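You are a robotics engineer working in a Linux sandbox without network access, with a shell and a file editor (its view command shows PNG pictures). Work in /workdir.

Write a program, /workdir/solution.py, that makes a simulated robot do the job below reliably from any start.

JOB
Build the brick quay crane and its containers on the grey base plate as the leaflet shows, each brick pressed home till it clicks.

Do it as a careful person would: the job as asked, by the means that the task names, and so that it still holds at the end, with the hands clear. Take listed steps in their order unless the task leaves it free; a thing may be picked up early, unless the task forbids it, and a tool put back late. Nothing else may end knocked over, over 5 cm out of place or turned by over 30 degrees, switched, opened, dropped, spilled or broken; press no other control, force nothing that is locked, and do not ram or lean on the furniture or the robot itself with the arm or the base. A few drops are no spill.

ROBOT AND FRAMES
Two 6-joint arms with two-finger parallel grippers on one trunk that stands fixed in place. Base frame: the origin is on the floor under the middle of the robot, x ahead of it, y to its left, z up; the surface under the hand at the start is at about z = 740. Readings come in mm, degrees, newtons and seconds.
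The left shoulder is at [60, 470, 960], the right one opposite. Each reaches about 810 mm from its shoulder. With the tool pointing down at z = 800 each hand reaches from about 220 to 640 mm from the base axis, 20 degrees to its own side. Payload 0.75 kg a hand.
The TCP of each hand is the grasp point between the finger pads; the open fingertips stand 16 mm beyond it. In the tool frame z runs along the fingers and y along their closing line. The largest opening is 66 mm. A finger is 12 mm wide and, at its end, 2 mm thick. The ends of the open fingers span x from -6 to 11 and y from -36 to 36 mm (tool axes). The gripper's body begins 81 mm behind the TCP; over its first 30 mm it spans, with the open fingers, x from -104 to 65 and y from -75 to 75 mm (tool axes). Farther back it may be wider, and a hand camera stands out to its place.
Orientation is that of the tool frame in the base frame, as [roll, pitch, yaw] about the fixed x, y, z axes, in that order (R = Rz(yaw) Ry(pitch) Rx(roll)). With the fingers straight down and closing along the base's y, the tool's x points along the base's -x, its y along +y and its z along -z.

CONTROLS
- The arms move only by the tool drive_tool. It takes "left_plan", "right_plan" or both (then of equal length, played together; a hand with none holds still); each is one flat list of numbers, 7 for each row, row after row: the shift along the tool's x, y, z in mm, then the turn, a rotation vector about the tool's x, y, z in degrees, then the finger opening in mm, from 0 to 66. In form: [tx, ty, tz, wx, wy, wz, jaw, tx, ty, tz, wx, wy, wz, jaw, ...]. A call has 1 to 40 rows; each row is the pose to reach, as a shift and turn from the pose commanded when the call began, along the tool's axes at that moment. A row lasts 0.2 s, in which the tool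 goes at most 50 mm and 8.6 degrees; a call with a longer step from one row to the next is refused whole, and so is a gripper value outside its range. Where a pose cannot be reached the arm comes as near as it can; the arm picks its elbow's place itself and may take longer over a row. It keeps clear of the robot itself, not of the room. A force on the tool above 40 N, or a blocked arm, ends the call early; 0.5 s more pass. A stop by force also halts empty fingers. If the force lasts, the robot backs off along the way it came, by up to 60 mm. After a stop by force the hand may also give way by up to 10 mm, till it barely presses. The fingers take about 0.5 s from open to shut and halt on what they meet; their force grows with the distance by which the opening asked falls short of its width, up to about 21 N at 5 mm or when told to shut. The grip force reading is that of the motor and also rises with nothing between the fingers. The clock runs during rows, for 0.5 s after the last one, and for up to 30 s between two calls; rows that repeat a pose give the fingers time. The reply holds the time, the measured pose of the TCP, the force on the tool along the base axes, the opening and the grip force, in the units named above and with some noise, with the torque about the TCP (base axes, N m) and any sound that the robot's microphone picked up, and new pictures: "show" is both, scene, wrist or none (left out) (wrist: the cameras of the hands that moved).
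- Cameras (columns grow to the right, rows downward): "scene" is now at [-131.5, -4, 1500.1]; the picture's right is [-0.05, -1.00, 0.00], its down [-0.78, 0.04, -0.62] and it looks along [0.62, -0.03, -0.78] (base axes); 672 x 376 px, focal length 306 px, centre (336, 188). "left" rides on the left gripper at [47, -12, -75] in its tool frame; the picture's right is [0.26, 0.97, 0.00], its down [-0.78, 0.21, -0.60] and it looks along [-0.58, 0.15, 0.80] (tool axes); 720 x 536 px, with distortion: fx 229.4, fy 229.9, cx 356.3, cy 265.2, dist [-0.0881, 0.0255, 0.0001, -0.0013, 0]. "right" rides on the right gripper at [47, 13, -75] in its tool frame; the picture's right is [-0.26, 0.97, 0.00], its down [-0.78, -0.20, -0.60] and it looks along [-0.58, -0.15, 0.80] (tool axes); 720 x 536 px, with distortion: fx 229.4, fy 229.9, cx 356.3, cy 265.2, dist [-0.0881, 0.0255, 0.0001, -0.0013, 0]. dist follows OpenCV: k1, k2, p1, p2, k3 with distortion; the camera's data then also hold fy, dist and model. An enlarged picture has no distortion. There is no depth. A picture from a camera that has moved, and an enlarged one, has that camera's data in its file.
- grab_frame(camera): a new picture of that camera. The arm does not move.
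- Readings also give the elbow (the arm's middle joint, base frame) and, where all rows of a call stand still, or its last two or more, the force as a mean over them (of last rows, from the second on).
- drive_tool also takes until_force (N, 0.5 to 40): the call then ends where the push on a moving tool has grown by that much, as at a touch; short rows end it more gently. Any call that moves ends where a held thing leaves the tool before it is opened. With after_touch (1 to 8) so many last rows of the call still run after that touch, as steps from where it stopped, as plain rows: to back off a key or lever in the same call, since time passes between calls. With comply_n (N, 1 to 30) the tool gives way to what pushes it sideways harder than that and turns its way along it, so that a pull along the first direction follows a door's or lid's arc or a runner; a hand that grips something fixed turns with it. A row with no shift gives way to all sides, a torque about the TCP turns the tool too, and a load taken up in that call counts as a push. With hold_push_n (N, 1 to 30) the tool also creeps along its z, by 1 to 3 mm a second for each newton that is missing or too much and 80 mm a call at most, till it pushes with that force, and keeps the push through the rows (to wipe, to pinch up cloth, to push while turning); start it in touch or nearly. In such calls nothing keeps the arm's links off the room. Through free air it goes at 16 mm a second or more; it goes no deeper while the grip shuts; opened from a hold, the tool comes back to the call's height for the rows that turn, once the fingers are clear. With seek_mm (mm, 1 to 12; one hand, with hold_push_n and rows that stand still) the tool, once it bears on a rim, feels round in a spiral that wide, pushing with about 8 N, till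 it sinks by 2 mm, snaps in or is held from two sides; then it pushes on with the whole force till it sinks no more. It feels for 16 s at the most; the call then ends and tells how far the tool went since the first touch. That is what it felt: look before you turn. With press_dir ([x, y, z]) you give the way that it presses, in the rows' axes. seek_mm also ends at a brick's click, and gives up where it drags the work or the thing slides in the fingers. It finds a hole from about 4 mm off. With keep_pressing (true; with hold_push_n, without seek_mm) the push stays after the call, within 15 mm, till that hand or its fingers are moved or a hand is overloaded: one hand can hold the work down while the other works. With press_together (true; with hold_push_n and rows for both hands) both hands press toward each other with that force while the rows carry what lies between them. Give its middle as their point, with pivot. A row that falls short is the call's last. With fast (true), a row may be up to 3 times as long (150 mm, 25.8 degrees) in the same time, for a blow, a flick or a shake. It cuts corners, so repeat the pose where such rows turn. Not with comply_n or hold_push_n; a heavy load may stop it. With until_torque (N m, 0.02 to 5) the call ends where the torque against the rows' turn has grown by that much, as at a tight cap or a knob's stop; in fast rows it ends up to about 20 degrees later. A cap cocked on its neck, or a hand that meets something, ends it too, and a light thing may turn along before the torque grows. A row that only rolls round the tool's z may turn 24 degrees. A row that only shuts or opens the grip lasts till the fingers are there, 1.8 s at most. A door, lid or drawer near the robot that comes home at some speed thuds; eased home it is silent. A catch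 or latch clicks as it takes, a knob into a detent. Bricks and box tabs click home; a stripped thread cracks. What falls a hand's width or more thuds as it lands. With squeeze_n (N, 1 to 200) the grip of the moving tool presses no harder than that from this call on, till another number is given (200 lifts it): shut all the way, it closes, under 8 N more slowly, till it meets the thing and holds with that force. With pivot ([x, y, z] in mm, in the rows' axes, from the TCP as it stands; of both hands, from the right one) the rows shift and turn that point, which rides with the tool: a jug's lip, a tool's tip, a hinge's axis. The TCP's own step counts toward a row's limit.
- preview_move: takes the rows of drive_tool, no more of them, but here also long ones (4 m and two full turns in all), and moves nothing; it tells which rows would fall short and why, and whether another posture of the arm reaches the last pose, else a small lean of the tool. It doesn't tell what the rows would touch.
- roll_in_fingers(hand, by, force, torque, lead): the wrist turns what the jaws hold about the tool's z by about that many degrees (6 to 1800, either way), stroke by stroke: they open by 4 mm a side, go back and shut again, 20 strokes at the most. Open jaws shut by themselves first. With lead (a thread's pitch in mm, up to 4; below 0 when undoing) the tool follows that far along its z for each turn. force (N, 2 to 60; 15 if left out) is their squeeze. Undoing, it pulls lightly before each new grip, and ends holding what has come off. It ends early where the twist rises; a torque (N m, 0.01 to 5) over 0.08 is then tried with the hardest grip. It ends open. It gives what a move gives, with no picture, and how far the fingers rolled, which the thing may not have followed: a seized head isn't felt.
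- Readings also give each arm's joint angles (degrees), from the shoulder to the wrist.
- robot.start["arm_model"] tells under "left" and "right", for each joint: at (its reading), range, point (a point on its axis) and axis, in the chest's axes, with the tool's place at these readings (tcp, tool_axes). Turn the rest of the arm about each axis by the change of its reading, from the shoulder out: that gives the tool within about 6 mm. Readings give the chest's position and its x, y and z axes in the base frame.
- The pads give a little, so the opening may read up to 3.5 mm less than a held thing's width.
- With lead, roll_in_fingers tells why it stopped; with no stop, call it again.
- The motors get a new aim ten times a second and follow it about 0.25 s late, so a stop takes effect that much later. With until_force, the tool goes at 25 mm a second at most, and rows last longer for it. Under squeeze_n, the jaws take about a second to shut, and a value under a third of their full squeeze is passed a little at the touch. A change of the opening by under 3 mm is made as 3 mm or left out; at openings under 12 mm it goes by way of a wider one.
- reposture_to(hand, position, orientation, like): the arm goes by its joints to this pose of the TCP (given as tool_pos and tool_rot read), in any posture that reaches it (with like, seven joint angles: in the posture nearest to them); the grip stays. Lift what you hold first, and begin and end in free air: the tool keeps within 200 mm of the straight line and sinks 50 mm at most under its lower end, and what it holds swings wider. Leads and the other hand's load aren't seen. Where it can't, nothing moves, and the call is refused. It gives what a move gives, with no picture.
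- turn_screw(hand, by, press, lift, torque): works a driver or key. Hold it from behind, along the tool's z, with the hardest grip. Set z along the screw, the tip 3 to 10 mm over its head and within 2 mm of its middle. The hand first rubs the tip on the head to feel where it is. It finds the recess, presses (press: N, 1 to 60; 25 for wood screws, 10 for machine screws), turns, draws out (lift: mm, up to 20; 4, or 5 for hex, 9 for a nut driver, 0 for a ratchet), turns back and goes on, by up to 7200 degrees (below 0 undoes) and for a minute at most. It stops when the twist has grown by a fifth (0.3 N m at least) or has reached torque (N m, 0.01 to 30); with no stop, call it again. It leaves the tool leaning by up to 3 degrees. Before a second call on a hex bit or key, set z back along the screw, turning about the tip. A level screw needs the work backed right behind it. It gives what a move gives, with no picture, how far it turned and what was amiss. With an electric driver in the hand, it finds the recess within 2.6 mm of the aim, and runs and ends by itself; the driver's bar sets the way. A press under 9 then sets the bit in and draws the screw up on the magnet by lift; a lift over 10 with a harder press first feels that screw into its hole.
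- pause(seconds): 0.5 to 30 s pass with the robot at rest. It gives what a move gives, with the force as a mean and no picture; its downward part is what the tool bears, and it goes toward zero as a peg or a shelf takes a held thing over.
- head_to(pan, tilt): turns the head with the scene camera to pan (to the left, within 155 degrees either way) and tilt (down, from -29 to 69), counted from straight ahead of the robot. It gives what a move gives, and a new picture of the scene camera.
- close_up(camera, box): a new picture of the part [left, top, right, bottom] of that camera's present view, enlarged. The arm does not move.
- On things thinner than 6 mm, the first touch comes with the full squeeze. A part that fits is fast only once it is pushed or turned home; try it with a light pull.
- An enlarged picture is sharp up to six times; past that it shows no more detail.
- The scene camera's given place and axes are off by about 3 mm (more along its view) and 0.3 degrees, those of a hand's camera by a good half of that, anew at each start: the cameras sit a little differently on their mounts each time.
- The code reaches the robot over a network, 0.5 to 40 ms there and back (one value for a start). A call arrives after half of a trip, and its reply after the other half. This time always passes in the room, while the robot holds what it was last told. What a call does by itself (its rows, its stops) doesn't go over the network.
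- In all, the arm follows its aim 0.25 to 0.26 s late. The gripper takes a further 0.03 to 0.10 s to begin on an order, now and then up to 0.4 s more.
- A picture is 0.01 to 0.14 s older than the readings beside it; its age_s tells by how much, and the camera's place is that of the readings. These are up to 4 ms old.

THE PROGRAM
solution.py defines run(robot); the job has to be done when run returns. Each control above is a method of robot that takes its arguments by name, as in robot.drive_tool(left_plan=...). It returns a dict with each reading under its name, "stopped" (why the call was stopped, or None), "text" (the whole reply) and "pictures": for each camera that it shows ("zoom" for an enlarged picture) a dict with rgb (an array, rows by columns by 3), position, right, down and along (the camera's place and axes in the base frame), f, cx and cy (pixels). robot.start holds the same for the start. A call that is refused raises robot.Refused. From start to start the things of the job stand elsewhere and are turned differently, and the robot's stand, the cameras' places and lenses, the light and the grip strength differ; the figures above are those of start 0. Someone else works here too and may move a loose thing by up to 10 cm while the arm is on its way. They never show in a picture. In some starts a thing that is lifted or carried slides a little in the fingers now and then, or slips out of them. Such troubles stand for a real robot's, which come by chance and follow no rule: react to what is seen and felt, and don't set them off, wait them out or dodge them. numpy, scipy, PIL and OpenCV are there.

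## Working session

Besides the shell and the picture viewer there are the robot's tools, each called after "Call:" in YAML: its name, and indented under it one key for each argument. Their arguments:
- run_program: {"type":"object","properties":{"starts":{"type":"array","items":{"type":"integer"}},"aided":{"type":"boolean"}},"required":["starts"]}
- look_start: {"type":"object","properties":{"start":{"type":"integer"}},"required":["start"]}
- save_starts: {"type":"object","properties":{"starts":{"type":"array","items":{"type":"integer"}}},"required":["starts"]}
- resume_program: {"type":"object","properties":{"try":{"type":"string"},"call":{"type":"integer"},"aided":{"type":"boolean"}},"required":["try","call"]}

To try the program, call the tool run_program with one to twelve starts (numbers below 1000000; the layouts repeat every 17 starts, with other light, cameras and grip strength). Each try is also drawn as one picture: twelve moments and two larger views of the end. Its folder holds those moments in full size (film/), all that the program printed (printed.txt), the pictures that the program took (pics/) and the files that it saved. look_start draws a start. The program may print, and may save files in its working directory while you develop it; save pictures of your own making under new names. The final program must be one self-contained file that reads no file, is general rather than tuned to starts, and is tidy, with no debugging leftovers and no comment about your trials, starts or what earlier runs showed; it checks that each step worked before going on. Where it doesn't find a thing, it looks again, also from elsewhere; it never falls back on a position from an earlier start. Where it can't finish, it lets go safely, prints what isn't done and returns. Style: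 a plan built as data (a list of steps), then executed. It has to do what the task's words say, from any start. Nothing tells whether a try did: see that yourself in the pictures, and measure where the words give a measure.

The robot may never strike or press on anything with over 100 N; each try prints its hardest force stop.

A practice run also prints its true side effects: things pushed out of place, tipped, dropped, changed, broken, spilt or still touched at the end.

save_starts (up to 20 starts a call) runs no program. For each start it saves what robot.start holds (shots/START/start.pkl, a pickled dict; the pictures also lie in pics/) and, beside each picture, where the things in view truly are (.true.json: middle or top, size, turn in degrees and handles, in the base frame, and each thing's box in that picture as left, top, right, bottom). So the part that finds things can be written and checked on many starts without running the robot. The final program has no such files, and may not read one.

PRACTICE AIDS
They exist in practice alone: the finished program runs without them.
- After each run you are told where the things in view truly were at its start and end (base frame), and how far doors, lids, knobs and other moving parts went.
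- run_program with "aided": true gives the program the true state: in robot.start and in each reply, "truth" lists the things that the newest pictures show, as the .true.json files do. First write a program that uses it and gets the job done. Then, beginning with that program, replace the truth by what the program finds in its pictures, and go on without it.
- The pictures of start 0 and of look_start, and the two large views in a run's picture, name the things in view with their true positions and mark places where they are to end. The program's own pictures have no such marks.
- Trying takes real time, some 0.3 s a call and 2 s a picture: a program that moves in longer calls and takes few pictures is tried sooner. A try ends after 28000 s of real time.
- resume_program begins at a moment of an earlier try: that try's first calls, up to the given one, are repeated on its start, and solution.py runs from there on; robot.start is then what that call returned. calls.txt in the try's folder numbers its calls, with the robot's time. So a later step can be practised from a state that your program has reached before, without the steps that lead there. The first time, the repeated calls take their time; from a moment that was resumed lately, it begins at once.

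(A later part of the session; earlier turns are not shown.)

```bash
cd /workdir && cat src/30_survey.py src/40_arm.py
```

```text
# -------------------------------------------------------------------------------- finding the parts

TABLE = 740.0
SURVEY_FOCUS = 1300.0                           # the focal length of the head's large picture, in pixels
CELL, MAP_CORNER, MAP_SIZE = 2.0, np.array([100.0, -850.0]), (450, 850)

# Colours are told by how they differ from the table's: the logarithms of green, red / green and blue / green.
COLOURS = {
    "table": (0, 0, 0), "shade": (-0.5, 0.05, -0.02), "grey": (-0.2, 0.1, -0.06), "white": (0.2, 0.13, -0.12),
    "black": (-1.25, 0.07, -0.04), "clear": (-1.13, 0, 0.28), "blue": (-0.75, -0.27, 0.5), "green": (-0.4, -0.7, -0.6),
    "red": (-1.1, 1.2, -0.12), "orange": (-0.65, 0.85, -0.75), "yellow": (-0.25, 0.44, -1.1),
}
FAMILIES = [("grey", "white"), ("black", "clear", "blue"), ("green",), ("red", "orange", "yellow")]
PART_COLOURS = {KINDS[step.kind].colour for step in PLAN}


def stitch(wide, tiles):
    """One large picture from close-ups of a wide one, each brought to the wide one's exposure."""
    size = (wide.size * (2.92, 1.95)).astype(int)
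    rgb = np.zeros((size[1], size[0], 3), np.uint8)

    def laid_out(picture, image):
        scale = SURVEY_FOCUS / picture.f
        return cv2.warpAffine(image, np.c_[np.eye(2) * scale, size / 2 - scale * picture.centre], tuple(size))

    reference = laid_out(wide, wide.rgb)
    for tile in tiles:
        inside = laid_out(tile, np.full(tile.rgb.shape[:2], 255, np.uint8)) == 255
        values = laid_out(tile, tile.rgb)[inside]
        gain = np.median((reference[inside][::20] + 1.0) / (values[::20] + 1.0), axis=0)
        rgb[inside] = np.clip(values * gain, 0, 255)
    right, down, along, position = wide.pose[:3].T
    return Picture(dict(rgb=rgb, f=SURVEY_FOCUS, cx=size[0] / 2, cy=size[1] / 2,
                        right=right, down=down, along=along, position=position))


def disc(radius):
    return cv2.getStructuringElement(cv2.MORPH_ELLIPSE, (2 * radius + 1,) * 2)


def largest_patch(mask):
    _, patches, sizes, _ = cv2.connectedComponentsWithStats(np.uint8(mask), connectivity=4)
    return patches == 1 + sizes[1:, cv2.CC_STAT_AREA].argmax()


def depth_in(mask):
    """How many pixels deep each one lies within the mask."""
    return cv2.distanceTransform(np.uint8(mask), cv2.DIST_L2, 5)


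def colour_distance(shades, colour):
    return norm((shades - np.float32(COLOURS[colour])) * np.float32((0.5, 1, 1)))


def on_level(camera, directions, height):
    """Where rays of a camera, given in its own frame, meet a level plane."""
    directions = directions @ camera[:3, :3].T
    return camera[:3, 3] + directions * (height - camera[2, 3]) / directions[..., 2:]


def standing(matrix, height=TABLE):
    """The nearest pose that is upright at this height."""
    return offset(*matrix[:2, 3], height, rz=yaw_of(matrix))


def looks_as_large(name, area, leeway):
    length, width = 2 * half_size(name)
    return 0.5 / leeway < area / (0.8 * length * width + 0.35 * (length + width) * KINDS[name].height) < 2 * leeway


class Part(namedtuple("Part", "name pose")):
    @property
    def stands(self):
        """Whether the part is upright on the table.  Any other loose part is a stray."""
        return self.pose[2, 3] == TABLE


class Survey:
    """The head's view of the table: where it is bare, and what lies on it."""

    def __init__(self, picture):
        self.picture = picture
        smooth = cv2.GaussianBlur(picture.tone, (0, 0), 1.0)
        change = np.hypot(*(norm(cv2.Sobel(smooth, -1, *order)) for order in ((1, 0), (0, 1)))) / (8 * picture.level)
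        self.bare = largest_patch(cv2.dilate(change, np.ones((5, 5))) < 0.022)
        self.top = cv2.fillConvexPoly(np.uint8(self.bare), cv2.convexHull(cv2.findNonZero(np.uint8(self.bare))), 1) > 0
        self.open = self.top & ~self.bare       # what lies on the table and is not yet accounted for
        logs = np.log(cv2.GaussianBlur(np.float32(picture.rgb), (0, 0), 1.5) + 10)
        logs = cv2.transform(logs, np.array([[0, 1, 0], [1, -1, 0], [0, -1, 1.0]]))
        weights = np.float32(self.bare[::8, ::8])
        table = cv2.GaussianBlur(logs[::8, ::8] * weights[..., None], (0, 0), 12)
        table /= cv2.GaussianBlur(weights, (0, 0), 12)[..., None] + 1e-9
        self.shades = logs - cv2.resize(table, tuple(picture.size))
        self.colours = np.argmin([colour_distance(self.shades, colour) for colour in COLOURS], axis=0)
        self.colours[self.bare] = 0
        self.table = self.coloured(["table", "shade"]) & (depth_in(~self.bare) < 52)
        self.solid = cv2.morphologyEx(np.uint8((change > 0.045) | ~self.table), cv2.MORPH_CLOSE, disc(7))
        soft = cv2.dilate(change, disc(4)) < 0.06
        self.deep_shade = largest_patch(soft & self.coloured(["table", "shade", "grey", "black"]))
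        self.by_table = cv2.dilate(cv2.erode(np.uint8(self.table), disc(2)), disc(11))

    def pixels_of(self, points):
        return self.picture.project(apply(inverse(self.picture.pose), points))

    def surroundings(self, corners, margin=12):
        """The pixels in and round a convex body's outline, as an index, and how far outside it each one lies."""
        pixels = self.pixels_of(corners)
        low, high = np.clip(np.int32([pixels.min(0) - margin, pixels.max(0) + margin]), 0, self.picture.size - 1)
        rows, columns = np.mgrid[low[1]:high[1] + 1, low[0]:high[0] + 1].reshape(2, -1)
        sides = ConvexHull(pixels).equations
        return (rows, columns), (np.c_[columns, rows] @ sides[:, :2].T + sides[:, 2]).max(1)

    def set_aside(self, shape, at):
        """Leaves a thing that was found out of all further searches."""
        for hull in shape.hulls:
            pixels, outside = self.surroundings(apply(at, np.vstack([hull, hull + STUD_HEIGHT * UP])))
            self.open[pixels] &= outside > 3
            self.colours[pixels] *= outside > 3

    def coloured(self, colours):
        return np.isin(self.colours, [list(COLOURS).index(colour) for colour in colours])

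    def lumps(self, radius):
        """Things of any colour, parted at necks that are narrower than a disc of this radius."""
        return cv2.morphologyEx(self.solid * self.open, cv2.MORPH_OPEN, disc(radius)) > 0

    def patches(self, masks, by_table=0.6):
        """The patches with this share of their border by the table: a ray through each, and its area in square mm."""
        found = []
        for mask in masks:
            mask = cv2.morphologyEx(cv2.medianBlur(np.uint8(mask & self.open), 7), cv2.MORPH_OPEN, disc(5))
            for border in cv2.findContours(mask, cv2.RETR_LIST, cv2.CHAIN_APPROX_NONE)[0]:
                moments = cv2.moments(border)
                if moments["m00"] > 100 and self.by_table[border[:, 0, 1], border[:, 0, 0]].mean() >= by_table:
                    middle = np.array([moments["m10"], moments["m01"]]) / moments["m00"]
                    ray = np.r_[(middle - self.picture.centre) / self.picture.f, 1]
                    depth = norm(on_level(self.picture.pose, ray, TABLE) - self.picture.pose[:3, 3]) / norm(ray)
                    area = moments["m00"] * (depth / self.picture.f) ** 2
                    if all(norm(ray - other) * depth > 5 or abs(area / size - 1) > 0.4 for other, size in found):
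                        found.append((ray, area))
        return found

    def fit(self, shape, finds):
        """The best fit of an upright shape on the table near what a search has found."""
        camera, fits = self.picture.pose, [Fit(pose(), 0.0, 0)]
        for found in finds:
            at = pose(on_level(camera, found.pose[:3, 3], TABLE), (camera @ found.pose)[:3, :3])
            fit = fit_shape(self.picture, shape, inverse(camera) @ at, (), (2, 1.2, 1), (20, 20, 0.3, 0.3, 0.3, 10))
            fits.append(fit._replace(pose=standing(camera @ fit.pose)))
        return max(fits, key=lambda fit: fit.score)

    def match(self, name, ray, leeway, built=()):
        kind, shape, camera = KINDS[name], shape_of(name, built), self.picture.pose
        foot = on_level(camera, ray, TABLE + kind.height / 2) - kind.height / 2 * UP
        yaws = np.arange(0, 360 if built else symmetry(name), 18 / kind.length)
        guesses = [inverse(camera) @ offset(*foot, rz=yaw) for yaw in yaws]
        reach = (6 + 5 * kind.length) * np.sqrt(leeway)
        return self.fit(shape, search_far(self.picture, shape, guesses, reach, 2 + kind.length // 2))

    def likeness(self, name, fit):
        """A fit's score, less what speaks against it in the colours within and round its outline."""
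        corners = apply(fit.pose, shape_of(name).hulls[0])
        if not self.picture.shows(self.pixels_of(corners)).all():
            return 0.0
        pixels, outside = self.surroundings(corners)
        colour = KINDS[name].colour
        shade = np.median(self.shades[pixels][outside < -1], axis=0)
        excess = colour_distance(shade, colour) - min(colour_distance(shade, other) for other in PART_COLOURS)
        around = self.colours[pixels][(outside > 5) & (outside < 10)]
        spill, clutter = np.mean(around == list(COLOURS).index(colour)), np.mean(around > 1)
        return fit.score - excess - spill / 2 - max(0.0, clutter - 0.4) - self.bare[pixels][outside < -1].mean()

    def find_plate(self, built, last):
        """The base plate with these steps built on it.  It is first looked for round where it last was."""
        shape, fits = shape_of("base plate", built), []
        if last is not None:
            guesses = [inverse(self.picture.pose) @ standing(last) @ offset(x, y, rz=yaw)
                       for x, y, yaw in product((-80, 0, 80), (-80, 0, 80), either_way(6, 2))]
            fits.append(self.fit(shape, search_near(self.picture, shape, guesses, 45, (), 4)))
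        if not fits or fits[0].score < least_score("base plate") + 0.1:
            patches, leeway = self.patches([self.coloured(FAMILIES[0]), self.lumps(30)]), 2 if built else 1
            fits += [self.match("base plate", ray, leeway, built) for ray, area in patches
                     if looks_as_large("base plate", area, leeway)]
        best = max(fits, key=lambda fit: fit.worth, default=None)
        if best is None or best.score < least_score("base plate"):
            return None
        self.set_aside(shape, best.pose)
        return best.pose

    def find_parts(self, names, leeway=1):
        """Those of the named parts that are seen standing on the table; a second, wider search follows the first."""
        sites = []
        for ray, area in self.patches([*map(self.coloured, FAMILIES), self.lumps(9), self.lumps(17)]):
            fits, site = {}, {}
            for name in set(names):
                if looks_as_large(name, area, leeway):
                    body = KINDS[name][1:]
                    fit = fits[body] = fits.get(body) or self.match(name, ray, leeway)
                    site[name] = fit._replace(score=self.likeness(name, fit))
            if site:
                sites.append(site)
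        places, distinct = [], []
        for site in sorted(sites, key=lambda site: -max(fit.score for fit in site.values())):
            place = max(site.values(), key=lambda fit: fit.score).pose[:3, 3]
            if all(norm(place - other) > 20 for other in places):
                places.append(place)
                distinct.append(site)
        scores = np.array([[site[name].score if name in site else -1 for site in distinct] + [0.3] * len(names)
                           for name in names])
        chosen = linear_sum_assignment(scores, maximize=True)[1]
        found = [Part(name, distinct[k][name].pose) for name, k in zip(names, chosen) if k < len(distinct)]
        for part in found:
            self.set_aside(shape_of(part.name), part.pose)
        missing = [name for name, k in zip(names, chosen) if k >= len(distinct)]
        return found + (self.find_parts(missing, 4) if missing and leeway == 1 else [])

    def leads(self, name):
        """Rays to all that has about the part's colour and size."""
        colour = KINDS[name].colour
        masks = [self.coloured(colours) for colours in ([colour], *FAMILIES) if colour in colours]
        return [ray for ray, area in self.patches(masks, 0) if looks_as_large(name, area, 2)]

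    def hidden_parts(self, names, found, known):
        """Parts that were known before and are not found now, where something else than the table shows."""
        hidden = []
        for part in known:
            distances = [norm((other.pose - part.pose)[:3, 3]) for other in found + hidden if other.name == part.name]
            pixels, outside = self.surroundings(apply(part.pose, shape_of(part.name).hulls[0]))
            covered = np.sum(self.table[pixels][outside < 0]) <= 0.6 * np.sum(outside < 0)
            if covered and len(distances) < names.count(part.name) and min(distances, default=np.inf) > 25:
                hidden.append(part)
                self.set_aside(shape_of(part.name), part.pose)
        return hidden

    def ground(self):
        """A map of all else that stands on the table.  One view tells no heights, so things count as steep hills."""
        x, y = np.mgrid[:MAP_SIZE[0], :MAP_SIZE[1]] * CELL + MAP_CORNER[:, None, None]
        pixels = np.float32(self.pixels_of(np.dstack([x, y, np.full_like(x, TABLE)])))
        free = np.uint8(self.top & (self.table | self.deep_shade | ~self.open))
        free = cv2.morphologyEx(free, cv2.MORPH_CLOSE, disc(4))
        free = largest_patch(cv2.morphologyEx(free, cv2.MORPH_OPEN, disc(6)))
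        before = ~np.maximum.accumulate(free[::-1], axis=0)[::-1] & free.any(0)       # below the table's front edge
        tall = ~np.maximum.accumulate(free, axis=0)                                   # no table shows behind it
        free, before, tall = (cv2.remap(np.uint8(mask), pixels, None, cv2.INTER_NEAREST)
                              for mask in (free, before, tall))
        inward = CELL * depth_in((free + before == 0) & (x > x[free > 0].min()))
        rims = 65 * cv2.dilate(np.float32((inward > 25) & (tall == 0)), disc(int(28 / CELL)))
        ramps = 2.1 * CELL * np.cumsum(np.maximum.accumulate(cv2.dilate(tall, disc(2)), axis=0), axis=0)
        heights = np.max([np.minimum(2.1 * inward, 200), rims, np.minimum(ramps, 280)], axis=0)
        return Ground(np.float32(heights), free > 0)


class Ground:
    """Heights over the table, cell by cell, and the cells where the table is known to be."""

    def __init__(self, heights, table):
        self.heights, self.table = heights, table

    @staticmethod
    def cells(points):
        cells = np.clip(np.int32((points[..., :2] - MAP_CORNER) / CELL + 0.5), 0, np.array(MAP_SIZE) - 1)
        return cells[..., 0], cells[..., 1]

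    def with_parts(self, parts):
        heights = self.heights.copy()
        for part in sorted(parts, key=lambda part: part.pose[2, 3]):
            corners = apply(part.pose, shape_of(part.name).hulls[0])
            outline = cv2.convexHull(np.int32(np.c_[self.cells(corners)[::-1]]))
            cv2.fillConvexPoly(heights, outline, corners[:, 2].max() + STUD_HEIGHT - TABLE)
        return Ground(heights, self.table)

    def grown(self, margin):
        heights = cv2.dilate(self.heights, disc(int(margin / CELL)))
        return Ground(heights + np.float32(margin), self.table)

    def depth(self, points):
        """How deep each set of points lies in what stands on the table."""
        heights = self.heights[self.cells(points)]
        return norm(np.clip(TABLE + heights - points[..., 2], 0, 40) * (heights > 0))

    def floors(self, camera, ray, reach):
        """Spots on the table, or on what stands on it, where a part that is seen along this ray may rest."""
        around, spots = np.vstack([share * reach * ring(16) for share in (0, 0.4, 0.7, 1)]), []
        for level in np.unique(np.round(self.heights)):
            spot = on_level(camera, ray, TABLE + level + 12) - 12 * UP
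            by_table = self.table[self.cells(spot + (reach + 25) * ring(16))].mean() > 0.3
            if by_table and (np.abs(self.heights[self.cells(spot + around)] - level) <= 0.5).any():
                spots.append(spot)
        return spots

    @cached_property
    def room(self):
        """The distance from each cell to the nearest that is not bare table."""
        return CELL * depth_in(self.table & (self.heights == 0))


# -------------------------------------------------------------------------------- the arms

class Trouble(Exception):
    """A step went otherwise than planned."""


class Stopped(Trouble):
    """The robot ended a move by itself."""


TROUBLES = (Trouble, ValueError, QhullError, cv2.error)     # a picture that makes no sense is a trouble as well


class Rig:
    """The robot, its newest readings and what it has heard."""

    def __init__(self, robot):
        self.robot, self.readings = robot, robot.start
        self.clicks = 0                         # the clicks of the present step, less the pops of loosened parts

    @property
    def clicked(self):
        return self.clicks > 0

    def call(self, control, **arguments):
        try:
            reply = getattr(self.robot, control)(**arguments)
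        except self.robot.Refused as refusal:
            raise Trouble(f"{control} was refused: {refusal}") from refusal
        if "right_tool_pos" in reply:
            self.readings = reply
        sounds = str(reply.get("heard"))
        self.clicks += sounds.count("click") - sounds.count("pop")
        return reply

    def close_up(self, camera, box):
        return Picture(self.call("close_up", camera=camera, box=[int(round(v)) for v in box])["pictures"]["zoom"])

    def head_picture(self, pan, tilt):
        wide = Picture(self.call("head_to", pan=pan, tilt=tilt)["pictures"]["scene"])
        tile = wide.size * wide.f / SURVEY_FOCUS
        centres = [wide.centre + 0.97 * tile * shift for shift in product((-1, 0, 1), (-0.5, 0.5))]
        return stitch(wide, [self.close_up("scene", np.r_[at - tile / 2, at + tile / 2]) for at in centres])


DOWN = np.diag([-1.0, 1.0, -1.0, 1.0])          # the tool with its fingers down
UPPER_ARM_OFFSET = 11.2                         # the upper arm leans this much more than its joint reads
TRUNK_FRONT, TRUNK_TOP = 222.0, 835.0           # the robot keeps a gripper's body out of this corner
ROW_TURN = 7.5
DESCENT, WRIST_WAY = 25.0, (2, -2, 2)           # a descent's length, and how far the wrist's joints turn in it
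STIFFNESS = np.array([4.9, 4.9, 4.9, 2.0, 2.0, 2.0])        # N m for each degree that a joint trails its command


class Arm:
    """One arm.  Its joints are swing, shoulder, elbow, forearm roll, wrist pitch and wrist roll."""

    def __init__(self, rig, side):
        self.rig, self.side = rig, side
        start = rig.robot.start
        model = start["arm_model"][side]
        points = np.array(list(model["point"]) + [model["tcp"]]) + start["chest position"]
        self.shoulder = points[1]
        self.lengths = norm(np.diff(points[1::2], axis=0))
        self.ranges = np.delete(np.array(model["range"], float), 2, axis=0)
        self.ranges[1:3] += [[UPPER_ARM_OFFSET], [-UPPER_ARM_OFFSET]]
        self.ranges[[2, 4], 0] = 10             # keeps the elbow and the wrist from being straight
        self.errors = np.zeros(9)               # what the joints' readings and the shoulder's place are off by
        self.trail = np.zeros(6)                # how much more than foreseen the joints trail after a descent
        self.exact = None                       # the tool's pose as a picture gives it, until the arm moves again
        self.aim, self.jaw, self.anchored = self.read_pose(), self.gap, False

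    def read(self, name):
        return np.array(self.rig.readings[f"{self.side}_{name}"], float)

    def read_pose(self):
        if self.exact is not None:
            return self.exact
        return pose(self.read("tool_pos"), Rotation.from_euler("xyz", self.read("tool_rot"), degrees=True).as_matrix())

    @property
    def gap(self):
        return float(np.clip(self.read("finger_gap"), 0, 66))

    @property
    def joints(self):
        return self.solve(self.read_pose())

    @property
    def pose(self):
        return self.true_tool(self.joints, self.errors)

    def solve(self, tools):
        """The joints that give these poses to an arm without errors."""
        upper, fore, hand = self.lengths
        x, y, z = np.moveaxis(tools[..., :3, 3] - hand * tools[..., :3, 2] - self.shoulder, -1, 0)
        elbow = np.arccos(np.clip((x * x + y * y + z * z - upper ** 2 - fore ** 2) / (2 * upper * fore), -1, 1))
        lean = np.arctan2(np.hypot(x, y), z) - np.arctan2(fore * np.sin(elbow), upper + fore * np.cos(elbow))
        swing = np.arctan2(y, x)
        forearm = Rotation.from_euler("ZY", np.stack([swing, lean + elbow], -1).reshape(-1, 2)).inv().as_matrix()
        wrist = np.moveaxis(forearm.reshape(tools[..., :3, :3].shape) @ tools[..., :3, :3], (-2, -1), (0, 1))
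        return np.degrees(np.stack([swing, lean, elbow, np.arctan2(wrist[1, 2], wrist[0, 2]),
                                    np.arccos(np.clip(wrist[2, 2], -1, 1)), np.arctan2(wrist[2, 1], -wrist[2, 0])], -1))

    def tool(self, joints):
        upper = Rotation.from_euler("ZY", joints[:2], degrees=True).as_matrix()
        fore = upper @ turn(y=joints[2])
        hand = fore @ Rotation.from_euler("ZYZ", joints[3:], degrees=True).as_matrix()
        return pose(self.shoulder + self.lengths @ [upper[:, 2], fore[:, 2], hand[:, 2]], hand)

    def true_tool(self, joints, errors):
        return pose(errors[6:]) @ self.tool(joints + errors[:6])

    def joints_for(self, tools):
        return self.solve(pose(-self.errors[6:]) @ tools) - self.errors[:6]

    def spare(self, tools):
        """How many degrees these poses leave to the joint that is nearest its limit."""
        return (np.ptp(self.ranges, axis=1) / 2 - np.abs(self.joints_for(tools) - self.ranges.mean(1))).min(-1)

    def drawn_in(self, tool, reach=597.0):
        """The pose, shifted level toward the shoulder as far as it takes to be within reach."""
        wrist = apply(tool, (0, 0, -self.lengths[2])) - self.shoulder - self.errors[6:]
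        excess = max(0.0, norm(wrist[:2]) - np.sqrt(reach ** 2 - wrist[2] ** 2))
        return pose(-excess * wrist * (1, 1, 0) / norm(wrist[:2])) @ tool

    def line(self, first, last, count):
        """Poses along a straight line, turning the way that the wrist can."""
        places = np.linspace(first[:3, 3], last[:3, 3], count + 1)[1:]
        postures = np.linspace(self.joints_for(first), self.joints_for(last), count + 1)[1:]
        return [self.drawn_in(pose(place, self.true_tool(joints, self.errors)[:3, :3]), 602.0)
                for place, joints in zip(places, postures)]

    def jacobian(self, joints, point):
        """How a point that rides on the tool moves, in mm for each degree of each joint."""
        here = apply(self.tool(joints), point)
        return np.array([apply(self.tool(joints + step), point) - here for step in 0.01 * np.eye(6)]).T / 0.01

    def sag(self, joints):
        reach = norm((self.tool(joints)[:3, 3] - self.shoulder)[:2])
        return np.array([0, 0.16 + 0.0021 * reach, 0.3, 0, 0, 0])

    @property
    def command(self):
        if not self.anchored:
            self.anchor()
        return self.solve(self.aim)

    def play(self, commands):
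        """Plays joint commands, one in each row."""
        self.exact = None
        for first in range(0, len(commands), 20):
            aims = np.array([self.tool(command) for command in commands[first:first + 20]])
            rows = [np.r_[offset_of(shift), self.jaw] for shift in inverse(self.aim) @ aims]
            reply = self.rig.call("drive_tool", **{f"{self.side}_plan": np.ravel(rows).tolist()})
            self.aim = aims[-1]
            self.anchored &= "out of reach" not in reply["text"]
            if reply["stopped"]:
                self.aim, self.anchored = self.read_pose(), False
                raise Stopped(f"the {self.side} arm was {reply['stopped']}")

    def anchor(self):
        """Rows count from the robot's own last command, which is not known at the start and after a stop."""
        self.aim = self.read_pose()
        for lift in (0, 8, 20):
            aim = raised(self.tool(self.joints - self.sag(self.joints)), lift)
            angles = Rotation.from_matrix(aim[:3, :3]).as_euler("xyz", degrees=True)
            with suppress(Trouble):
                self.rig.call("reposture_to", hand=self.side, position=aim[:3, 3].tolist(),
                              orientation=angles.tolist(), like=self.read("joint angles").tolist())
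                self.aim, self.anchored, self.exact = aim, True, None
                return

    def steps_through(self, commands, pace):
        """Rows from the present command through these ones, at most `pace` mm apart."""
        rows = [self.command]
        for command in commands:
            step = offset_of(inverse(self.tool(rows[-1])) @ self.tool(command))
            count = max(norm(step[:3]) / pace, norm(step[3:]) / ROW_TURN, np.abs(command - rows[-1]).max() / 12)
            rows += list(np.linspace(rows[-1], command, int(count) + 2)[1:])
        return rows[1:]

    def move(self, *tools, pace=40.0):
        """Takes the tool through these poses, to within a few mm."""
        if self.spare(np.array(tools)).min() < 0:
            raise Trouble(f"the {self.side} arm cannot reach that far")
        rows = self.steps_through([joints - self.sag(joints) for joints in self.joints_for(np.array(tools))], pace)
        self.play(rows + rows[-1:])
        if norm(self.pose[:3, 3] - tools[-1][:3, 3]) > 25:
            self.anchored = False
            raise Trouble(f"the {self.side} arm fell short")

    def rising(self, heights):
        """Commands that go straight up.  The first one takes up the shoulder's slack, so that nothing is dragged."""
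        postures = self.joints_for(np.array([self.drawn_in(raised(self.pose, up), 604.0) for up in (0, *heights)]))
        return [joints - self.sag(joints) * (1, 1.9, 1, 1, 1, 1) for joints in postures]

    def rise(self, height):
        self.play(self.steps_through(self.rising(height * np.array([0.3, 0.6, 1])), 12))

    def descend(self, goal, beyond=0.0):
        """Comes straight down to the goal, slowly and with each joint turning one way, so that friction repeats.

        To land on something there, it aims a little beyond.
        """
        if self.spare(goal) < 0:
            raise Trouble(f"the {self.side} arm cannot reach that far")
        joints = self.joints_for(raised(goal, -beyond))
        rates, sag = self.jacobian(joints, TIP), self.sag(joints)
        way = np.r_[np.linalg.solve(rates[:, :3], DESCENT * UP - rates[:, 3:] @ WRIST_WAY), WRIST_WAY]
        command = joints - sag - np.clip(way, -1, 1) * (0.17, 0.7 * sag[1], 0.45, 0.15, 0.2, 0.15) - self.trail
        lift_off = self.rising([9]) if self.pose[2, 3] < goal[2, 3] + DESCENT / 2 else []
        way_down = [command + share * way for share in np.linspace(0.9, 0, 10)]
        self.play(self.steps_through(lift_off + [command + way], 15) + way_down)

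    def make_up_for(self, goal, landed):
        """Corrects the next descent by what the last one missed.  One that has landed tells nothing of the height."""
        miss = (apply(self.pose, TIP) - apply(goal, TIP)) * (1, 1, not landed)
        if self.anchored and norm(miss) < 9:
            self.trail += np.linalg.pinv(self.jacobian(self.joints, TIP)) @ miss * (0.45 if norm(miss) < 1.5 else 0.85)
            self.trail[5] += 0.6 * rotvec(inverse(goal) @ self.pose)[2]
            self.trail = np.clip(self.trail, -0.8, 0.8)

    def pushing(self, joints, force, point, ways):
        """The command that pushes down with a point on the tool, while the joints turn these ways (1 to -1)."""
        torques = -force * np.degrees(self.jacobian(joints, point)[2]) / 1000
        return joints - self.sag(joints) * (1 - 0.7 * ways) + torques / STIFFNESS

    def press(self, force, point):
        rows = list(np.linspace(self.command, self.pushing(self.joints, force, point, 1 if force else 0.5), 6)[1:])
        self.play(rows + rows[-1:])

    def drag(self, shift):
        """Slides what the fingertips rest on over the table."""
        postures = self.joints_for(np.array([pose(share * shift) @ self.pose for share in np.linspace(0, 1, 14)]))
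        ways = np.sign(postures[-1] - postures[0])
        self.play(self.steps_through([self.pushing(joints, 7, TIP, ways) for joints in postures], 10))
        self.press(0, TIP)

    def press_home(self, point, forces):
        """Presses harder and harder till a click is heard, and lets up again."""
        with suppress(Stopped):
            for force in forces:
                if not self.rig.clicked:
                    self.press(force, point)
        self.press(0, point)

    def set_jaw(self, opening):
        self.jaw = float(opening)
        self.play([self.command] * 2)
```

```bash
cd /workdir && cat src/50_hand.py src/60_planner.py
```

```text
# -------------------------------------------------------------------------------- the hands' cameras

HAND_VIEW = (120, 0, 600, 357)
ERROR_SPREAD = np.array([1.3, 0.2, 0.33, 3, 3, 2.5, 12, 4, 1.2])


class Hand(Arm):
    """An arm with its camera.  Whatever it sees standing on the table teaches it its own errors."""

    def __init__(self, rig, side):
        super().__init__(rig, side)
        self.lens = Picture(rig.robot.start["pictures"][side])
        self.given_mount = self.mount = inverse(self.read_pose()) @ self.lens.pose
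        self.doubt = self.first_doubt()
        self.load = None                        # the held part, in the tool's frame
        self.shunned = []                       # poses at which something has lately gone wrong
        self.calibrated = False

    def first_doubt(self):
        """The covariance of the errors.  They are large at the wrist, but mostly cancel at the fingertips."""
        joints = self.solve(offset(*self.shoulder[:2] + (480, 0), TABLE) @ DOWN)
        slopes = np.c_[self.jacobian(joints, TIP), np.eye(3)] / 6
        return np.linalg.inv(np.diag(ERROR_SPREAD ** -2) + slopes.T @ slopes)

    def camera(self, picture, errors=None):
        joints = self.solve(picture.pose @ inverse(self.given_mount))
        return self.true_tool(joints, self.errors if errors is None else errors) @ self.mount

    def look(self, box=HAND_VIEW):
        picture = self.rig.close_up(self.side, box)
        self.exact = picture.pose @ inverse(self.given_mount)
        return picture

    def fingers(self):
        return finger_shape(round(self.gap)), inverse(self.mount)

    def screens(self):
        """What stands in the camera's view: the fingers and the held part."""
        load = [(shape_of(self.load.name), inverse(self.mount) @ self.load.pose)] if self.load else []
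        return [self.fingers()] + load

    def find_mount(self, pictures):
        """Measures where the camera sits from the open fingertips."""
        tips, shifts = finger_shape(self.gap, FINGER_CUTS[:2]), []
        guesses = [inverse(self.given_mount) @ offset(x, y) for x, y in product((-2.5, 0, 2.5), repeat=2)]
        for picture in pictures:
            fits = [fit_shape(picture, tips, guess, (), (7, 4, 2, 1.2), (3, 3, 2, 0.1, 0.1, 0.1)) for guess in guesses]
            shifts.append(inverse(max(fits, key=lambda fit: fit.score).pose)[:3, 3])
        self.mount = pose(np.median(shifts, axis=0), self.given_mount[:3, :3])

    def sensitivity(self, picture, expected):
        """How the arm's errors shift and turn a thing that is seen, along the thing's own axes."""
        seen_at = inverse(self.camera(picture)) @ expected
        return np.array([offset_of(inverse(expected) @ self.camera(picture, self.errors + step) @ seen_at)
                         for step in 0.01 * np.eye(9)]).T / 0.01

    def learn(self, picture, fit, expected):
        """A Kalman step.  A thing that has been moved still tells the table's height and tilt."""
        self.doubt += np.diag((0.018 * ERROR_SPREAD) ** 2)
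        slopes = self.sensitivity(picture, expected)
        miss = offset_of(inverse(expected) @ self.camera(picture) @ fit.pose)
        for shift, spin in ((2, 0.7), (50, 20)):
            leeway = np.diag(np.square([shift, shift, 0.5, 0.25, 0.25, spin]))
            spread = slopes @ self.doubt @ slopes.T + 4 * fit.doubt + leeway
            if miss @ np.linalg.solve(spread, miss) < 20:
                gain = self.doubt @ slopes.T @ np.linalg.inv(spread)
                self.errors, self.doubt = self.errors - gain @ miss, self.doubt - gain @ slopes @ self.doubt
                return

    def spot(self, picture, shape, expected, reach):
        """Fits a thing that stands on the table within `reach` of where it is expected; the pose is the camera's."""
        slopes, screens = self.sensitivity(picture, expected), self.screens()
        unsure = np.sqrt(np.diag(slopes @ self.doubt @ slopes.T))
        guess = inverse(self.camera(picture)) @ expected
        guesses = [guess @ offset(z=z, rz=yaw) for z in either_way(2 * unsure[2], 250 / shape.length)
                   for yaw in either_way(2 * unsure[5] + reach / 4, 160 / shape.length)]
        slack = (20, 20, 0.4 + 2 * unsure[2], *np.maximum(unsure[3:5], 0.15), 10)
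        fits = [fit_shape(picture, shape, found.pose, screens, slack=slack)
                for found in search_near(picture, shape, guesses, reach + 2.5 * unsure[:2].max(), screens, keep=4)]
        fit = max(fits, key=lambda fit: fit.worth, default=Fit(guess, 0.0, 0))
        return counted_off(picture, shape, fit, screens) if reach >= PITCH / 2 else fit

    def locate(self, picture, shape, expected, reach):
        """Spots a thing and learns from it.  The pose is the room's."""
        fit, screens = self.spot(picture, shape, expected, reach), self.screens()
        free = fit_shape(picture, shape, fit.pose, screens, (1.5, 1))
        if free.score > 0.6 and free.count > 150:
            self.learn(picture, free, expected)
        level = inverse(self.camera(picture)) @ standing(self.camera(picture) @ fit.pose, expected[2, 3])
        fit = fit_shape(picture, shape, level, screens, (2.5, 1.5, 1), (20, 20, 0.4, 0.25, 0.25, 10))
        return fit._replace(pose=self.camera(picture) @ fit.pose)

    def locate_stray(self, picture, shape, expected, reach):
        guess, screens = inverse(self.camera(picture)) @ expected, self.screens()
        level_axes = np.argsort(np.abs(expected[2, :3]))[:2]
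        fits = [fit_shape(picture, shape, found.pose, screens, (6, 4, 2.5, 1.5), (2, 2, 2, 4, 4, 4))
                for found in search_near(picture, shape, [guess], reach + 3, screens, 4, level_axes)]
        fit = max(fits, key=lambda fit: fit.worth, default=Fit(guess, 0.0, 0))
        return fit._replace(pose=self.camera(picture) @ fit.pose)

    def make_out(self, name, spots):
        """Enlarges the view of some spots, which lie behind one another, and fits a part that lies on one of them."""
        sight = apply(inverse(self.pose @ self.mount), spots[0])
        half = self.lens.size / 2 * min(self.lens.f / (2.4 * sight[2]), 1)
        middle = np.clip(self.lens.project(sight), half, self.lens.size - half)
        picture = self.look(np.r_[middle - half, middle + half])
        camera = self.camera(picture)
        fit = fit_lying(picture, name, inverse(camera) @ np.array([*map(pose, spots)]), self.screens())
        return fit._replace(pose=camera @ fit.pose)

    def calibrate(self, pictures, things):
        """Finds the errors that most of the things in these pictures agree on, and then refines them."""
        self.find_mount(pictures)
        self.errors, self.doubt = np.zeros(9), self.first_doubt()
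        sights = []
        for picture in pictures:
            places = apply(inverse(self.camera(picture)), [at[:3, 3] + 10 * UP for _, at in things])
            sights += [(picture, *things[k]) for k in np.argsort(norm(places))[:8]
                       if picture.shows(picture.project(places[k]), 40)]
        slopes, misses = np.zeros((len(sights), 6, 9)), np.zeros((len(sights), 6))
        for k, (picture, shape, at) in enumerate(sights):
            if shape.length < 70 and (fit := self.spot(picture, shape, at, 6)).score > 0.42:
                sureness = np.linalg.inv(np.linalg.cholesky(9 * fit.doubt + np.diag([2, 2, 1, 1, 1, 1])))
                slopes[k] = sureness @ self.sensitivity(picture, at)
                misses[k] = sureness @ offset_of(inverse(at) @ self.camera(picture) @ fit.pose)
        known = np.linalg.inv(self.doubt)
        for leeway in (12, 6, 4, 3, 2, 2, 2):
            weights = (1 + (norm(misses + slopes @ self.errors) / leeway) ** 2) ** -2
            self.doubt = np.linalg.inv(known + np.einsum("n,nij,nik", weights, slopes, slopes))
            self.errors = -self.doubt @ np.einsum("n,nij,ni", weights, slopes, misses)
        for sight in sights:
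            self.locate(*sight, 4)
        self.calibrated = True

    def grip(self, part):
        """Shuts the fingers on a part, which they centre and partly square.  Gives the ways in which it may sit."""
        shape, opening, held = shape_of(part.name), self.jaw, inverse(self.pose) @ part.pose
        closing = held[1, :3]
        across = closing * ((1, 1, 0) if KINDS[part.name].form == "round" else abs(closing) == abs(closing).max())
        across /= norm(across)
        self.set_jaw(0)
        if not np.ptp(shape.hulls[0] @ across) - 4 < self.gap < opening - 5:
            self.set_jaw(opening)
            raise Trouble(f"the fingers did not get hold of the {part.name}")
        pads = apply(inverse(held), TIP - 6 * UP)
        pinched = apply(held, pads - (pads - shape.middle) @ across * across)
        roll, _, twist = np.degrees(np.arcsin(np.cross(held[:3, :3] @ across, (0, 1, 0))))
        shares = product(*(np.linspace(angle, 0, int(abs(angle) / 3.5) + 1) for angle in (roll, twist)))
        ways = [offset(*pinched * (1, 0, 1), rx=rx, rz=rz) @ pose(-pinched) @ held for rx, rz in shares]
        self.load = Part(part.name, ways[0])
        return ways

    def release(self, opening):
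        self.set_jaw(opening)
        self.load = None

    def look_at_load(self):
        name, held = self.load
        pixels = self.lens.project(apply(inverse(self.mount) @ held, shape_of(name).hulls[0]))
        return self.look(np.clip([pixels.min(0) - 16, pixels.max(0) + 22], 0, self.lens.size).ravel())

    def measure_load(self, ways=None):
        """Finds where the held part sits, if it can.  The pads leave it free to slide along them and to pitch."""
        name = self.load.name
        if self.gap < 8:
            self.load = None
            raise Trouble(f"the {name} has left the fingers")
        shape, picture, screens = shape_of(name), self.look_at_load(), [self.fingers()]
        guesses = inverse(self.mount) @ np.array(ways or [self.load.pose])
        reach, skew = (2.5, 0.4) if len(guesses) == 1 else (7, 2)
        spin = 3 if KINDS[name].form == "round" and not is_narrow(name) else skew
        depth = 0.03 if is_narrow(name) else 1

        def best_fit(guesses, reach, axes, slack):
            fits = [fit_shape(picture, shape, found.pose, screens, (6, 4, 2.5, 1.5), slack)
                    for found in search_near(picture, shape, guesses, reach, screens, 3, axes)]
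            return max(fits, key=lambda fit: fit.score, default=Fit(guesses[0], 0.0, 0))

        fit = best_fit(guesses, reach, (0, 1), (2, 1, depth, skew, 1, spin))
        moved = len(guesses) == 1 and norm((fit.pose - guesses[0])[:3, 3]) > (1.2 if ways else 0.6)
        if moved or fit.score < 0.52:
            pitched = [guesses[0] @ offset(ry=pitch) for pitch in either_way(24, 3)]
            slid = best_fit(pitched, 12, (0, 2), (3, 1, 3, skew, 4, spin))
            margin = (0.3 if moved and not ways else 1.2) / np.sqrt(slid.count + 1)
            fit = slid if slid.score > max(fit.score + margin, least_score(name)) else fit
        if KINDS[name].length > 2:
            fit = counted_off(picture, shape, fit, screens)
        if seen := fit.score > least_score(name) - 0.05:
            self.load = Part(name, self.mount @ fit.pose)
        return seen

    def lowest_point(self, load_at):
        """How high the lowest point of the fingers is when the held part has this pose."""
        return apply(load_at @ inverse(self.load.pose), hand_points(round(self.gap), 0))[:, 2].min()


# -------------------------------------------------------------------------------- choosing grasps and ways

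HOVER = 55.0
CLEARANCE = 22.0
RELAY_COST = 2.5

# A hand takes the part that stands at `source` by a grasp (the tool's pose in the part's frame) and with this opening.
# It fits it at a seat in the base plate's frame or, with no seat, puts it down at the best of the places.
Carry = namedtuple("Carry", "cost hand source grasp opening seat places", defaults=[None] * 6)
Places = namedtuple("Places", "poses costs")


def opening_for(name):
    return KINDS[name].width * PITCH + 16


def span_of(name, twist):
    """How wide a part is between fingers that are turned against it by this much."""
    length, width = 2 * half_size(name)
    across, along = np.cos(np.radians(twist)), abs(np.sin(np.radians(twist)))
    return min((width + 20 * along) / across, width * across + length * along)


@lru_cache(maxsize=None)
def grasps_of(name, along, most_lean, most_roll):
    """Grasps across the part's width, with their leans and rolls.  A flat part is taken right down at the table."""
    tip = 0.0 if is_flat(name) else 6.0
    half = (KINDS[name].height - tip) / 2
    along = 5.0 if KINDS[name].form == "slope" else along
    options = np.array(list(product((0, 180), either_way(most_lean, 6), either_way(most_roll * (tip > 0), 7))))
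    grasps = []
    for flip, lean, roll in options:
        height = tip + half * np.cos(np.radians(lean)) + 5.1 * np.sin(np.radians(abs(lean))) + 0.3 * abs(roll)
        attitude = offset(along, 0, height, rz=flip) @ offset(rx=roll) @ offset(ry=lean) @ DOWN
        grasps.append(attitude @ offset(-PAD_X, 0, half - TIP_Z))
    return np.array(grasps), np.abs(options[:, 1]), np.abs(options[:, 2])


def turned(name, matrix, span=360):
    """The poses in which the part stands just as it does in this one."""
    return matrix @ np.array([offset(rz=yaw) for yaw in range(0, span, symmetry(name))])


def carried(points, tools):
    return points @ tools[:, :3, :3].transpose(0, 2, 1) + tools[:, None, :3, 3]


def tool_costs(hand, tools, gap, ground, least_spare=0.8):
    """What speaks against working at each of these poses: joints near their limits, and things in the way."""
    spare = np.minimum(hand.spare(tools), hand.spare(raised(tools, 30)) + 3)
    usable = spare > least_spare
    costs = np.where(usable, 0.04 * np.maximum(least_spare + 8 - spare, 0) ** 2, np.inf)
    for margin, weight, most in ((2, 0.35, 200), (8, 0.05, 20)):
        costs[usable] += weight * np.minimum(ground.depth(carried(hand_points(gap, margin), tools[usable])), most)
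    x, _, z = carried(BODY_POINTS, tools[usable]).T
    costs[usable] += np.maximum(np.where(x < TRUNK_FRONT, TRUNK_TOP, TABLE + 6) - z, 0).max(0, initial=0)
    costs[usable] += np.maximum(TABLE - 1 - carried(hand_points(gap, 0), tools[usable])[..., 2], 0).max(1)
    for shunned in hand.shunned:
        costs += 2 * ((norm((tools - shunned)[..., :2, 3]) < 25) & (norm((tools - shunned)[..., :3, 0]) < 0.4))
    return costs


def best_picks(hand, name, places, grasps, gap, ground):
    """For each place and grasp: the least cost of taking the part, and the part's pose that goes with it."""
    sources = turned(name, places[:, None])
    costs = tool_costs(hand, sources[:, :, None] @ grasps, gap, ground)
    return costs.min(1), np.take_along_axis(sources, costs.argmin(1)[..., None, None], 1)


def loose_picks(hand, part, ground):
    """The best ways to take a part that is only to be moved.  If need be it is taken aslant or off its middle."""
    name, kind = part.name, KINDS[part.name]
    twists = () if kind.form == "round" else (22, -22) if kind.form == "slope" else (22, -22, 42, -42)
    alongs = either_way(half_size(name)[0] - PITCH, 32 if kind.length > 4 else 16) if kind.length > 3 else [0.0]
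    options = [(along, 0, 16) for along in alongs] + [(0.0, twist, 10) for twist in (0, *twists)]
    picks = []
    for along, twist, room in options:
        grasps, leans, rolls = grasps_of(name, along, 54, 14)
        grasps, opening = offset(rz=twist) @ grasps, min(round(span_of(name, twist)) + room, 66)
        (costs,), (sources,) = best_picks(hand, name, part.pose[None], grasps, opening, ground)
        costs += (leans / 30) ** 2 + (rolls / 8) ** 2 + abs(twist) / 12 + (along / 70) ** 2 + (16 - room) / 8
        picks += [Carry(costs[k], hand, sources[k], grasps[k], opening) for k in np.argsort(costs)[:6]]
    return sorted(picks, key=lambda pick: pick.cost)[:16]


def stray_picks(hand, part, ground):
    """The best ways to take a stray by its middle, from any side."""
    shape, picks = shape_of(part.name), []
    sides = [pose(), offset(rz=90), offset(rx=90)]
    sides = [offset(rz=twist) for twist in range(0, 180, 15)] if KINDS[part.name].form == "round" else sides
    leans = np.array([offset(ry=lean) @ offset(rz=flip) @ DOWN for lean, flip in product(range(0, 360, 5), (0, 180))])
    for side, beyond in product(sides, (-1, 2, 5)):
        span = round(np.ptp(shape.edges[:, :3] @ side[:3, 1]))
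        if span < 52:
            grasps = pose(shape.middle) @ side @ leans @ offset(-PAD_X, 0, beyond - TIP_Z)
            tools = part.pose @ grasps
            costs = np.max([tool_costs(hand, tools, gap, ground) for gap in (span, span + 14)], axis=0)
            costs += (6 * tools[:, 2, 1]) ** 2 + (2 + 2 * tools[:, 2, 2]) ** 2 + (5 - beyond) / 4
            picks += [Carry(cost, hand, part.pose.copy(), grasp, span + 14) for cost, grasp in zip(costs, grasps)]
    return sorted(picks, key=lambda pick: pick.cost)[:120]


def free_places(name, ground, hands, plate):
    """Poses with room for the part and the fingers on the bare table, close to the hands and the base plate."""
    spots = np.mgrid[220:700:20, -600:500:20].reshape(2, -1).T
    spine = np.linspace(-1, 1, 9)[:, None] * np.r_[np.ptp(half_size(name)), 0, 0]
    distances = [norm(spots - point[:2]) for point in (plate[:3, 3], *(hand.shoulder for hand in hands))]
    distances[0] = distances[0] + 250
    places = set()
    for yaw in range(0, symmetry(name), 15):
        room = ground.room[ground.cells(spots[:, None] + (spine @ turn(z=yaw).T)[:, :2])].min(1) - half_size(name)[1]
        for pair, wanted in product(combinations(distances, 2), (25, 70)):
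            order = np.argsort(np.max(pair, axis=0) + 4 * np.maximum(wanted - room, 0))
            places.update((*spots[k], yaw) for k in order[room[order] > 14][:6])
    return np.array([offset(x, y, TABLE, rz=yaw) for x, y, yaw in sorted(places)]).reshape(-1, 4, 4)


def righting_places(name, ground, hands, plate):
    """Free places for a part that is held in any way.  They cost the less, the easier it is to get upright from there.

    A flat part does not stand on its edge, so it is let go leaning to its foot's side.
    """
    spots = free_places(name, ground, hands, plate)
    on_edge = raised(resting(name, offset(ry=68)), 12) if is_flat(name) else resting(name, offset(ry=90))
    ways = [offset(rz=yaw) @ way for yaw in range(0, 360, max(symmetry(name), 90))
            for way in (pose(), on_edge, resting(name, offset(rx=90)), resting(name, offset(rx=180)))]
    poses = (spots[:, None] @ np.array(ways)).reshape(-1, 4, 4)
    grasps, leans, _ = grasps_of(name, 0.0, 42, 0)
    onward = [best_picks(hand, name, poses, grasps[leans == lean], opening_for(name), ground)[0].min(1) + lean / 8
              for hand, lean in product(hands, (0, 42))]
    cramped = np.maximum(60 - ground.room[ground.cells(poses[:, :3, 3])], 0) / 40
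    return Places(poses, np.minimum(np.min(onward, axis=0), 12) + cramped)


def outlook_costs(tools, plate):
    """A hand's camera sees more of the studs from over the plate's middle."""
    costs = norm((tools @ (47, 0, 0, 1) - plate[:, 3])[..., :2]) / 150
    return costs - costs.min()


def fitting_costs(hand, step, plate, ground):
    """The seats and the grasps for a step, and what speaks against each pair of them."""
    grasps, leans, _ = grasps_of(step.kind, studs_under(step).mean(0)[0], 30, 0)
    seats = turned(step.kind, pose(seat_of(step)), 180)
    tools = plate @ seats[:, None] @ grasps
    costs = tool_costs(hand, tools, opening_for(step.kind) - 4, ground, 4)
    return seats, grasps, costs + outlook_costs(tools, plate) + (leans / 13) ** 2


def last_carries(hands, step, places, plate, ground):
    """The best carry from each of the places to the step's seat."""
    best, opening = [Carry(np.inf)] * len(places), opening_for(step.kind)
    for hand in hands:
        seats, grasps, fitting = fitting_costs(hand, step, plate, ground)
        good = np.argsort(fitting.min(0))[:len(grasps) if len(places) == 1 else 8]
        costs, sources = best_picks(hand, step.kind, places, grasps[good], opening, ground)
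        costs += fitting.min(0)[good]
        for i, k in enumerate(costs.argmin(1)):
            if costs[i, k] < best[i].cost:
                seat = seats[fitting[:, good[k]].argmin()]
                best[i] = Carry(costs[i, k], hand, sources[i, k], grasps[good[k]], opening, seat)
    return best


def best_place(hand, name, grasp, opening, places, ground):
    """The least cost of putting a part down by this grasp, and the part's pose that goes with it."""
    poses = turned(name, places.poses[:, None])
    costs = tool_costs(hand, poses @ grasp, opening, ground, 3) + places.costs[:, None]
    return costs.min(), poses.reshape(-1, 4, 4)[costs.argmin()]


def best_move(name, picks, places, ground):
    """The best carry from one of the picks to one of the places."""
    best = Carry(np.inf)
    for pick in sorted(picks, key=lambda pick: pick.cost):
        if RELAY_COST + pick.cost + places.costs.min(initial=np.inf) < best.cost:
            cost, _ = best_place(pick.hand, name, pick.grasp, pick.opening, places, ground)
            move = pick._replace(cost=RELAY_COST + pick.cost + cost, places=places)
            best = min(best, move, key=lambda carry: carry.cost)
    return best


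def best_relay(hands, step, part, plate, ground, later_ground):
    """The best carry to a free place, counting what it will cost to go on from there when the step is due."""
    poses = free_places(part.name, later_ground, hands, plate)
    onward = [carry.cost for carry in last_carries(hands, step, poses, plate, later_ground)]
    places = Places(poses, np.minimum(onward, 10 + norm((poses - plate)[:, :2, 3]) / 100))
    return best_move(part.name, [pick for hand in hands for pick in loose_picks(hand, part, ground)], places, ground)


def best_righting(hands, part, plate, ground):
    """The best carry that stands a stray upright on the table, or at least brings it nearer to that."""
    places = righting_places(part.name, ground, hands, plate)
    return best_move(part.name, [pick for hand in hands for pick in stray_picks(hand, part, ground)], places, ground)


def next_carry(hands, step, part, plate, ground):
    """The first carry on the cheapest way of a loose part to its seat."""
    direct, = last_carries(hands, step, part.pose[None], plate, ground)
    if direct.cost < RELAY_COST:
        return direct
    return min(direct, best_relay(hands, step, part, plate, ground, ground), key=lambda carry: carry.cost)


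def best_poke(hands, plate, spot, ground, shift):
    """The hand and the pose in which shut fingers best stand on a spot of the plate, also once that is shifted."""
    options = np.array(list(product(range(0, 360, 90), either_way(30, 6), either_way(14, 7))))
    tools = plate @ np.array([offset(*spot, rz=yaw) @ offset(rx=roll) @ offset(ry=lean) @ DOWN @ pose(-TIP)
                              for yaw, lean, roll in options])
    costs = np.array([tool_costs(hand, raised(tools, STUD_HEIGHT + 3), 0, ground, 3)
                      + 100 * (hand.spare(pose(shift) @ tools) < 3)
                      + norm(hand.joints_for(tools) - hand.joints) / 200 for hand in hands])
    costs += 3 * outlook_costs(tools, plate) + (options[:, 1] / 13) ** 2 + (options[:, 2] / 6) ** 2
    which, best = np.unravel_index(costs.argmin(), costs.shape)
    return hands[which], tools[best]


def plate_shift(hands, steps, plate, ground, loose):
    """How the base plate is best shifted for these steps; not at all while the first one's seat is within reach."""
    def reach_cost(step, shift):
        return min(20, *(fitting_costs(hand, step, pose(shift) @ plate, ground)[2].min() for hand in hands))

    def cost(shift):
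        covered = foot + shift
        return (sum(reach_cost(step, shift) for step in steps) + norm(shift) / 15 + crowd.depth(covered) / 20
                + 100 * np.mean(~crowd.table[crowd.cells(covered)]))

    if reach_cost(steps[0], np.zeros(3)) < 6:
        return np.zeros(3)
    foot, crowd = apply(plate, shape_of("base plate").edges[::7, :3] * (1.1, 1.2, 0)), ground.with_parts(loose)
    return min([np.zeros(3)] + [length * way for length in (25, 45, 70, 100) for way in ring(12)], key=cost)


def plan_way(hand, goal, ground):
    """Poses that lead the tool to the goal: up, across and down, no higher and no farther round than need be."""
    points = hand_points(round(max(hand.gap, hand.jaw)), 0)
    if hand.load:
        points = np.vstack([points, apply(hand.load.pose, shape_of(hand.load.name).edges[::5, :3])])
    start, ground, ways = hand.pose, ground.grown(CLEARANCE), []
    for level, pull in product(TABLE + np.array([75, 100, 125, 150, 180, 220, 280, 350]), (0, 50, 120)):
        first, last = (hand.drawn_in(pose([-pull * (end[0, 3] > 450), 0, max(level - end[2, 3], 0)]) @ end)
                       for end in (start, goal))
        way, cost = [], 2.0 * pull
        for here, there in ((start, first), (first, last), (last, goal)):
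            length = norm((there - here)[:3, 3]) + np.abs(hand.joints_for(there) - hand.joints_for(here)).max()
            leg = np.array(hand.line(here, there, int(length / 35) + 1))
            cost += length * (1 + ground.depth(carried(points, leg)).mean() + 1000 * (hand.spare(leg).min() < 0))
            way += list(leg) if length > 1 or there is goal else []
        ways.append((cost, way))
    return min(ways, key=lambda way: way[0])[1]
```

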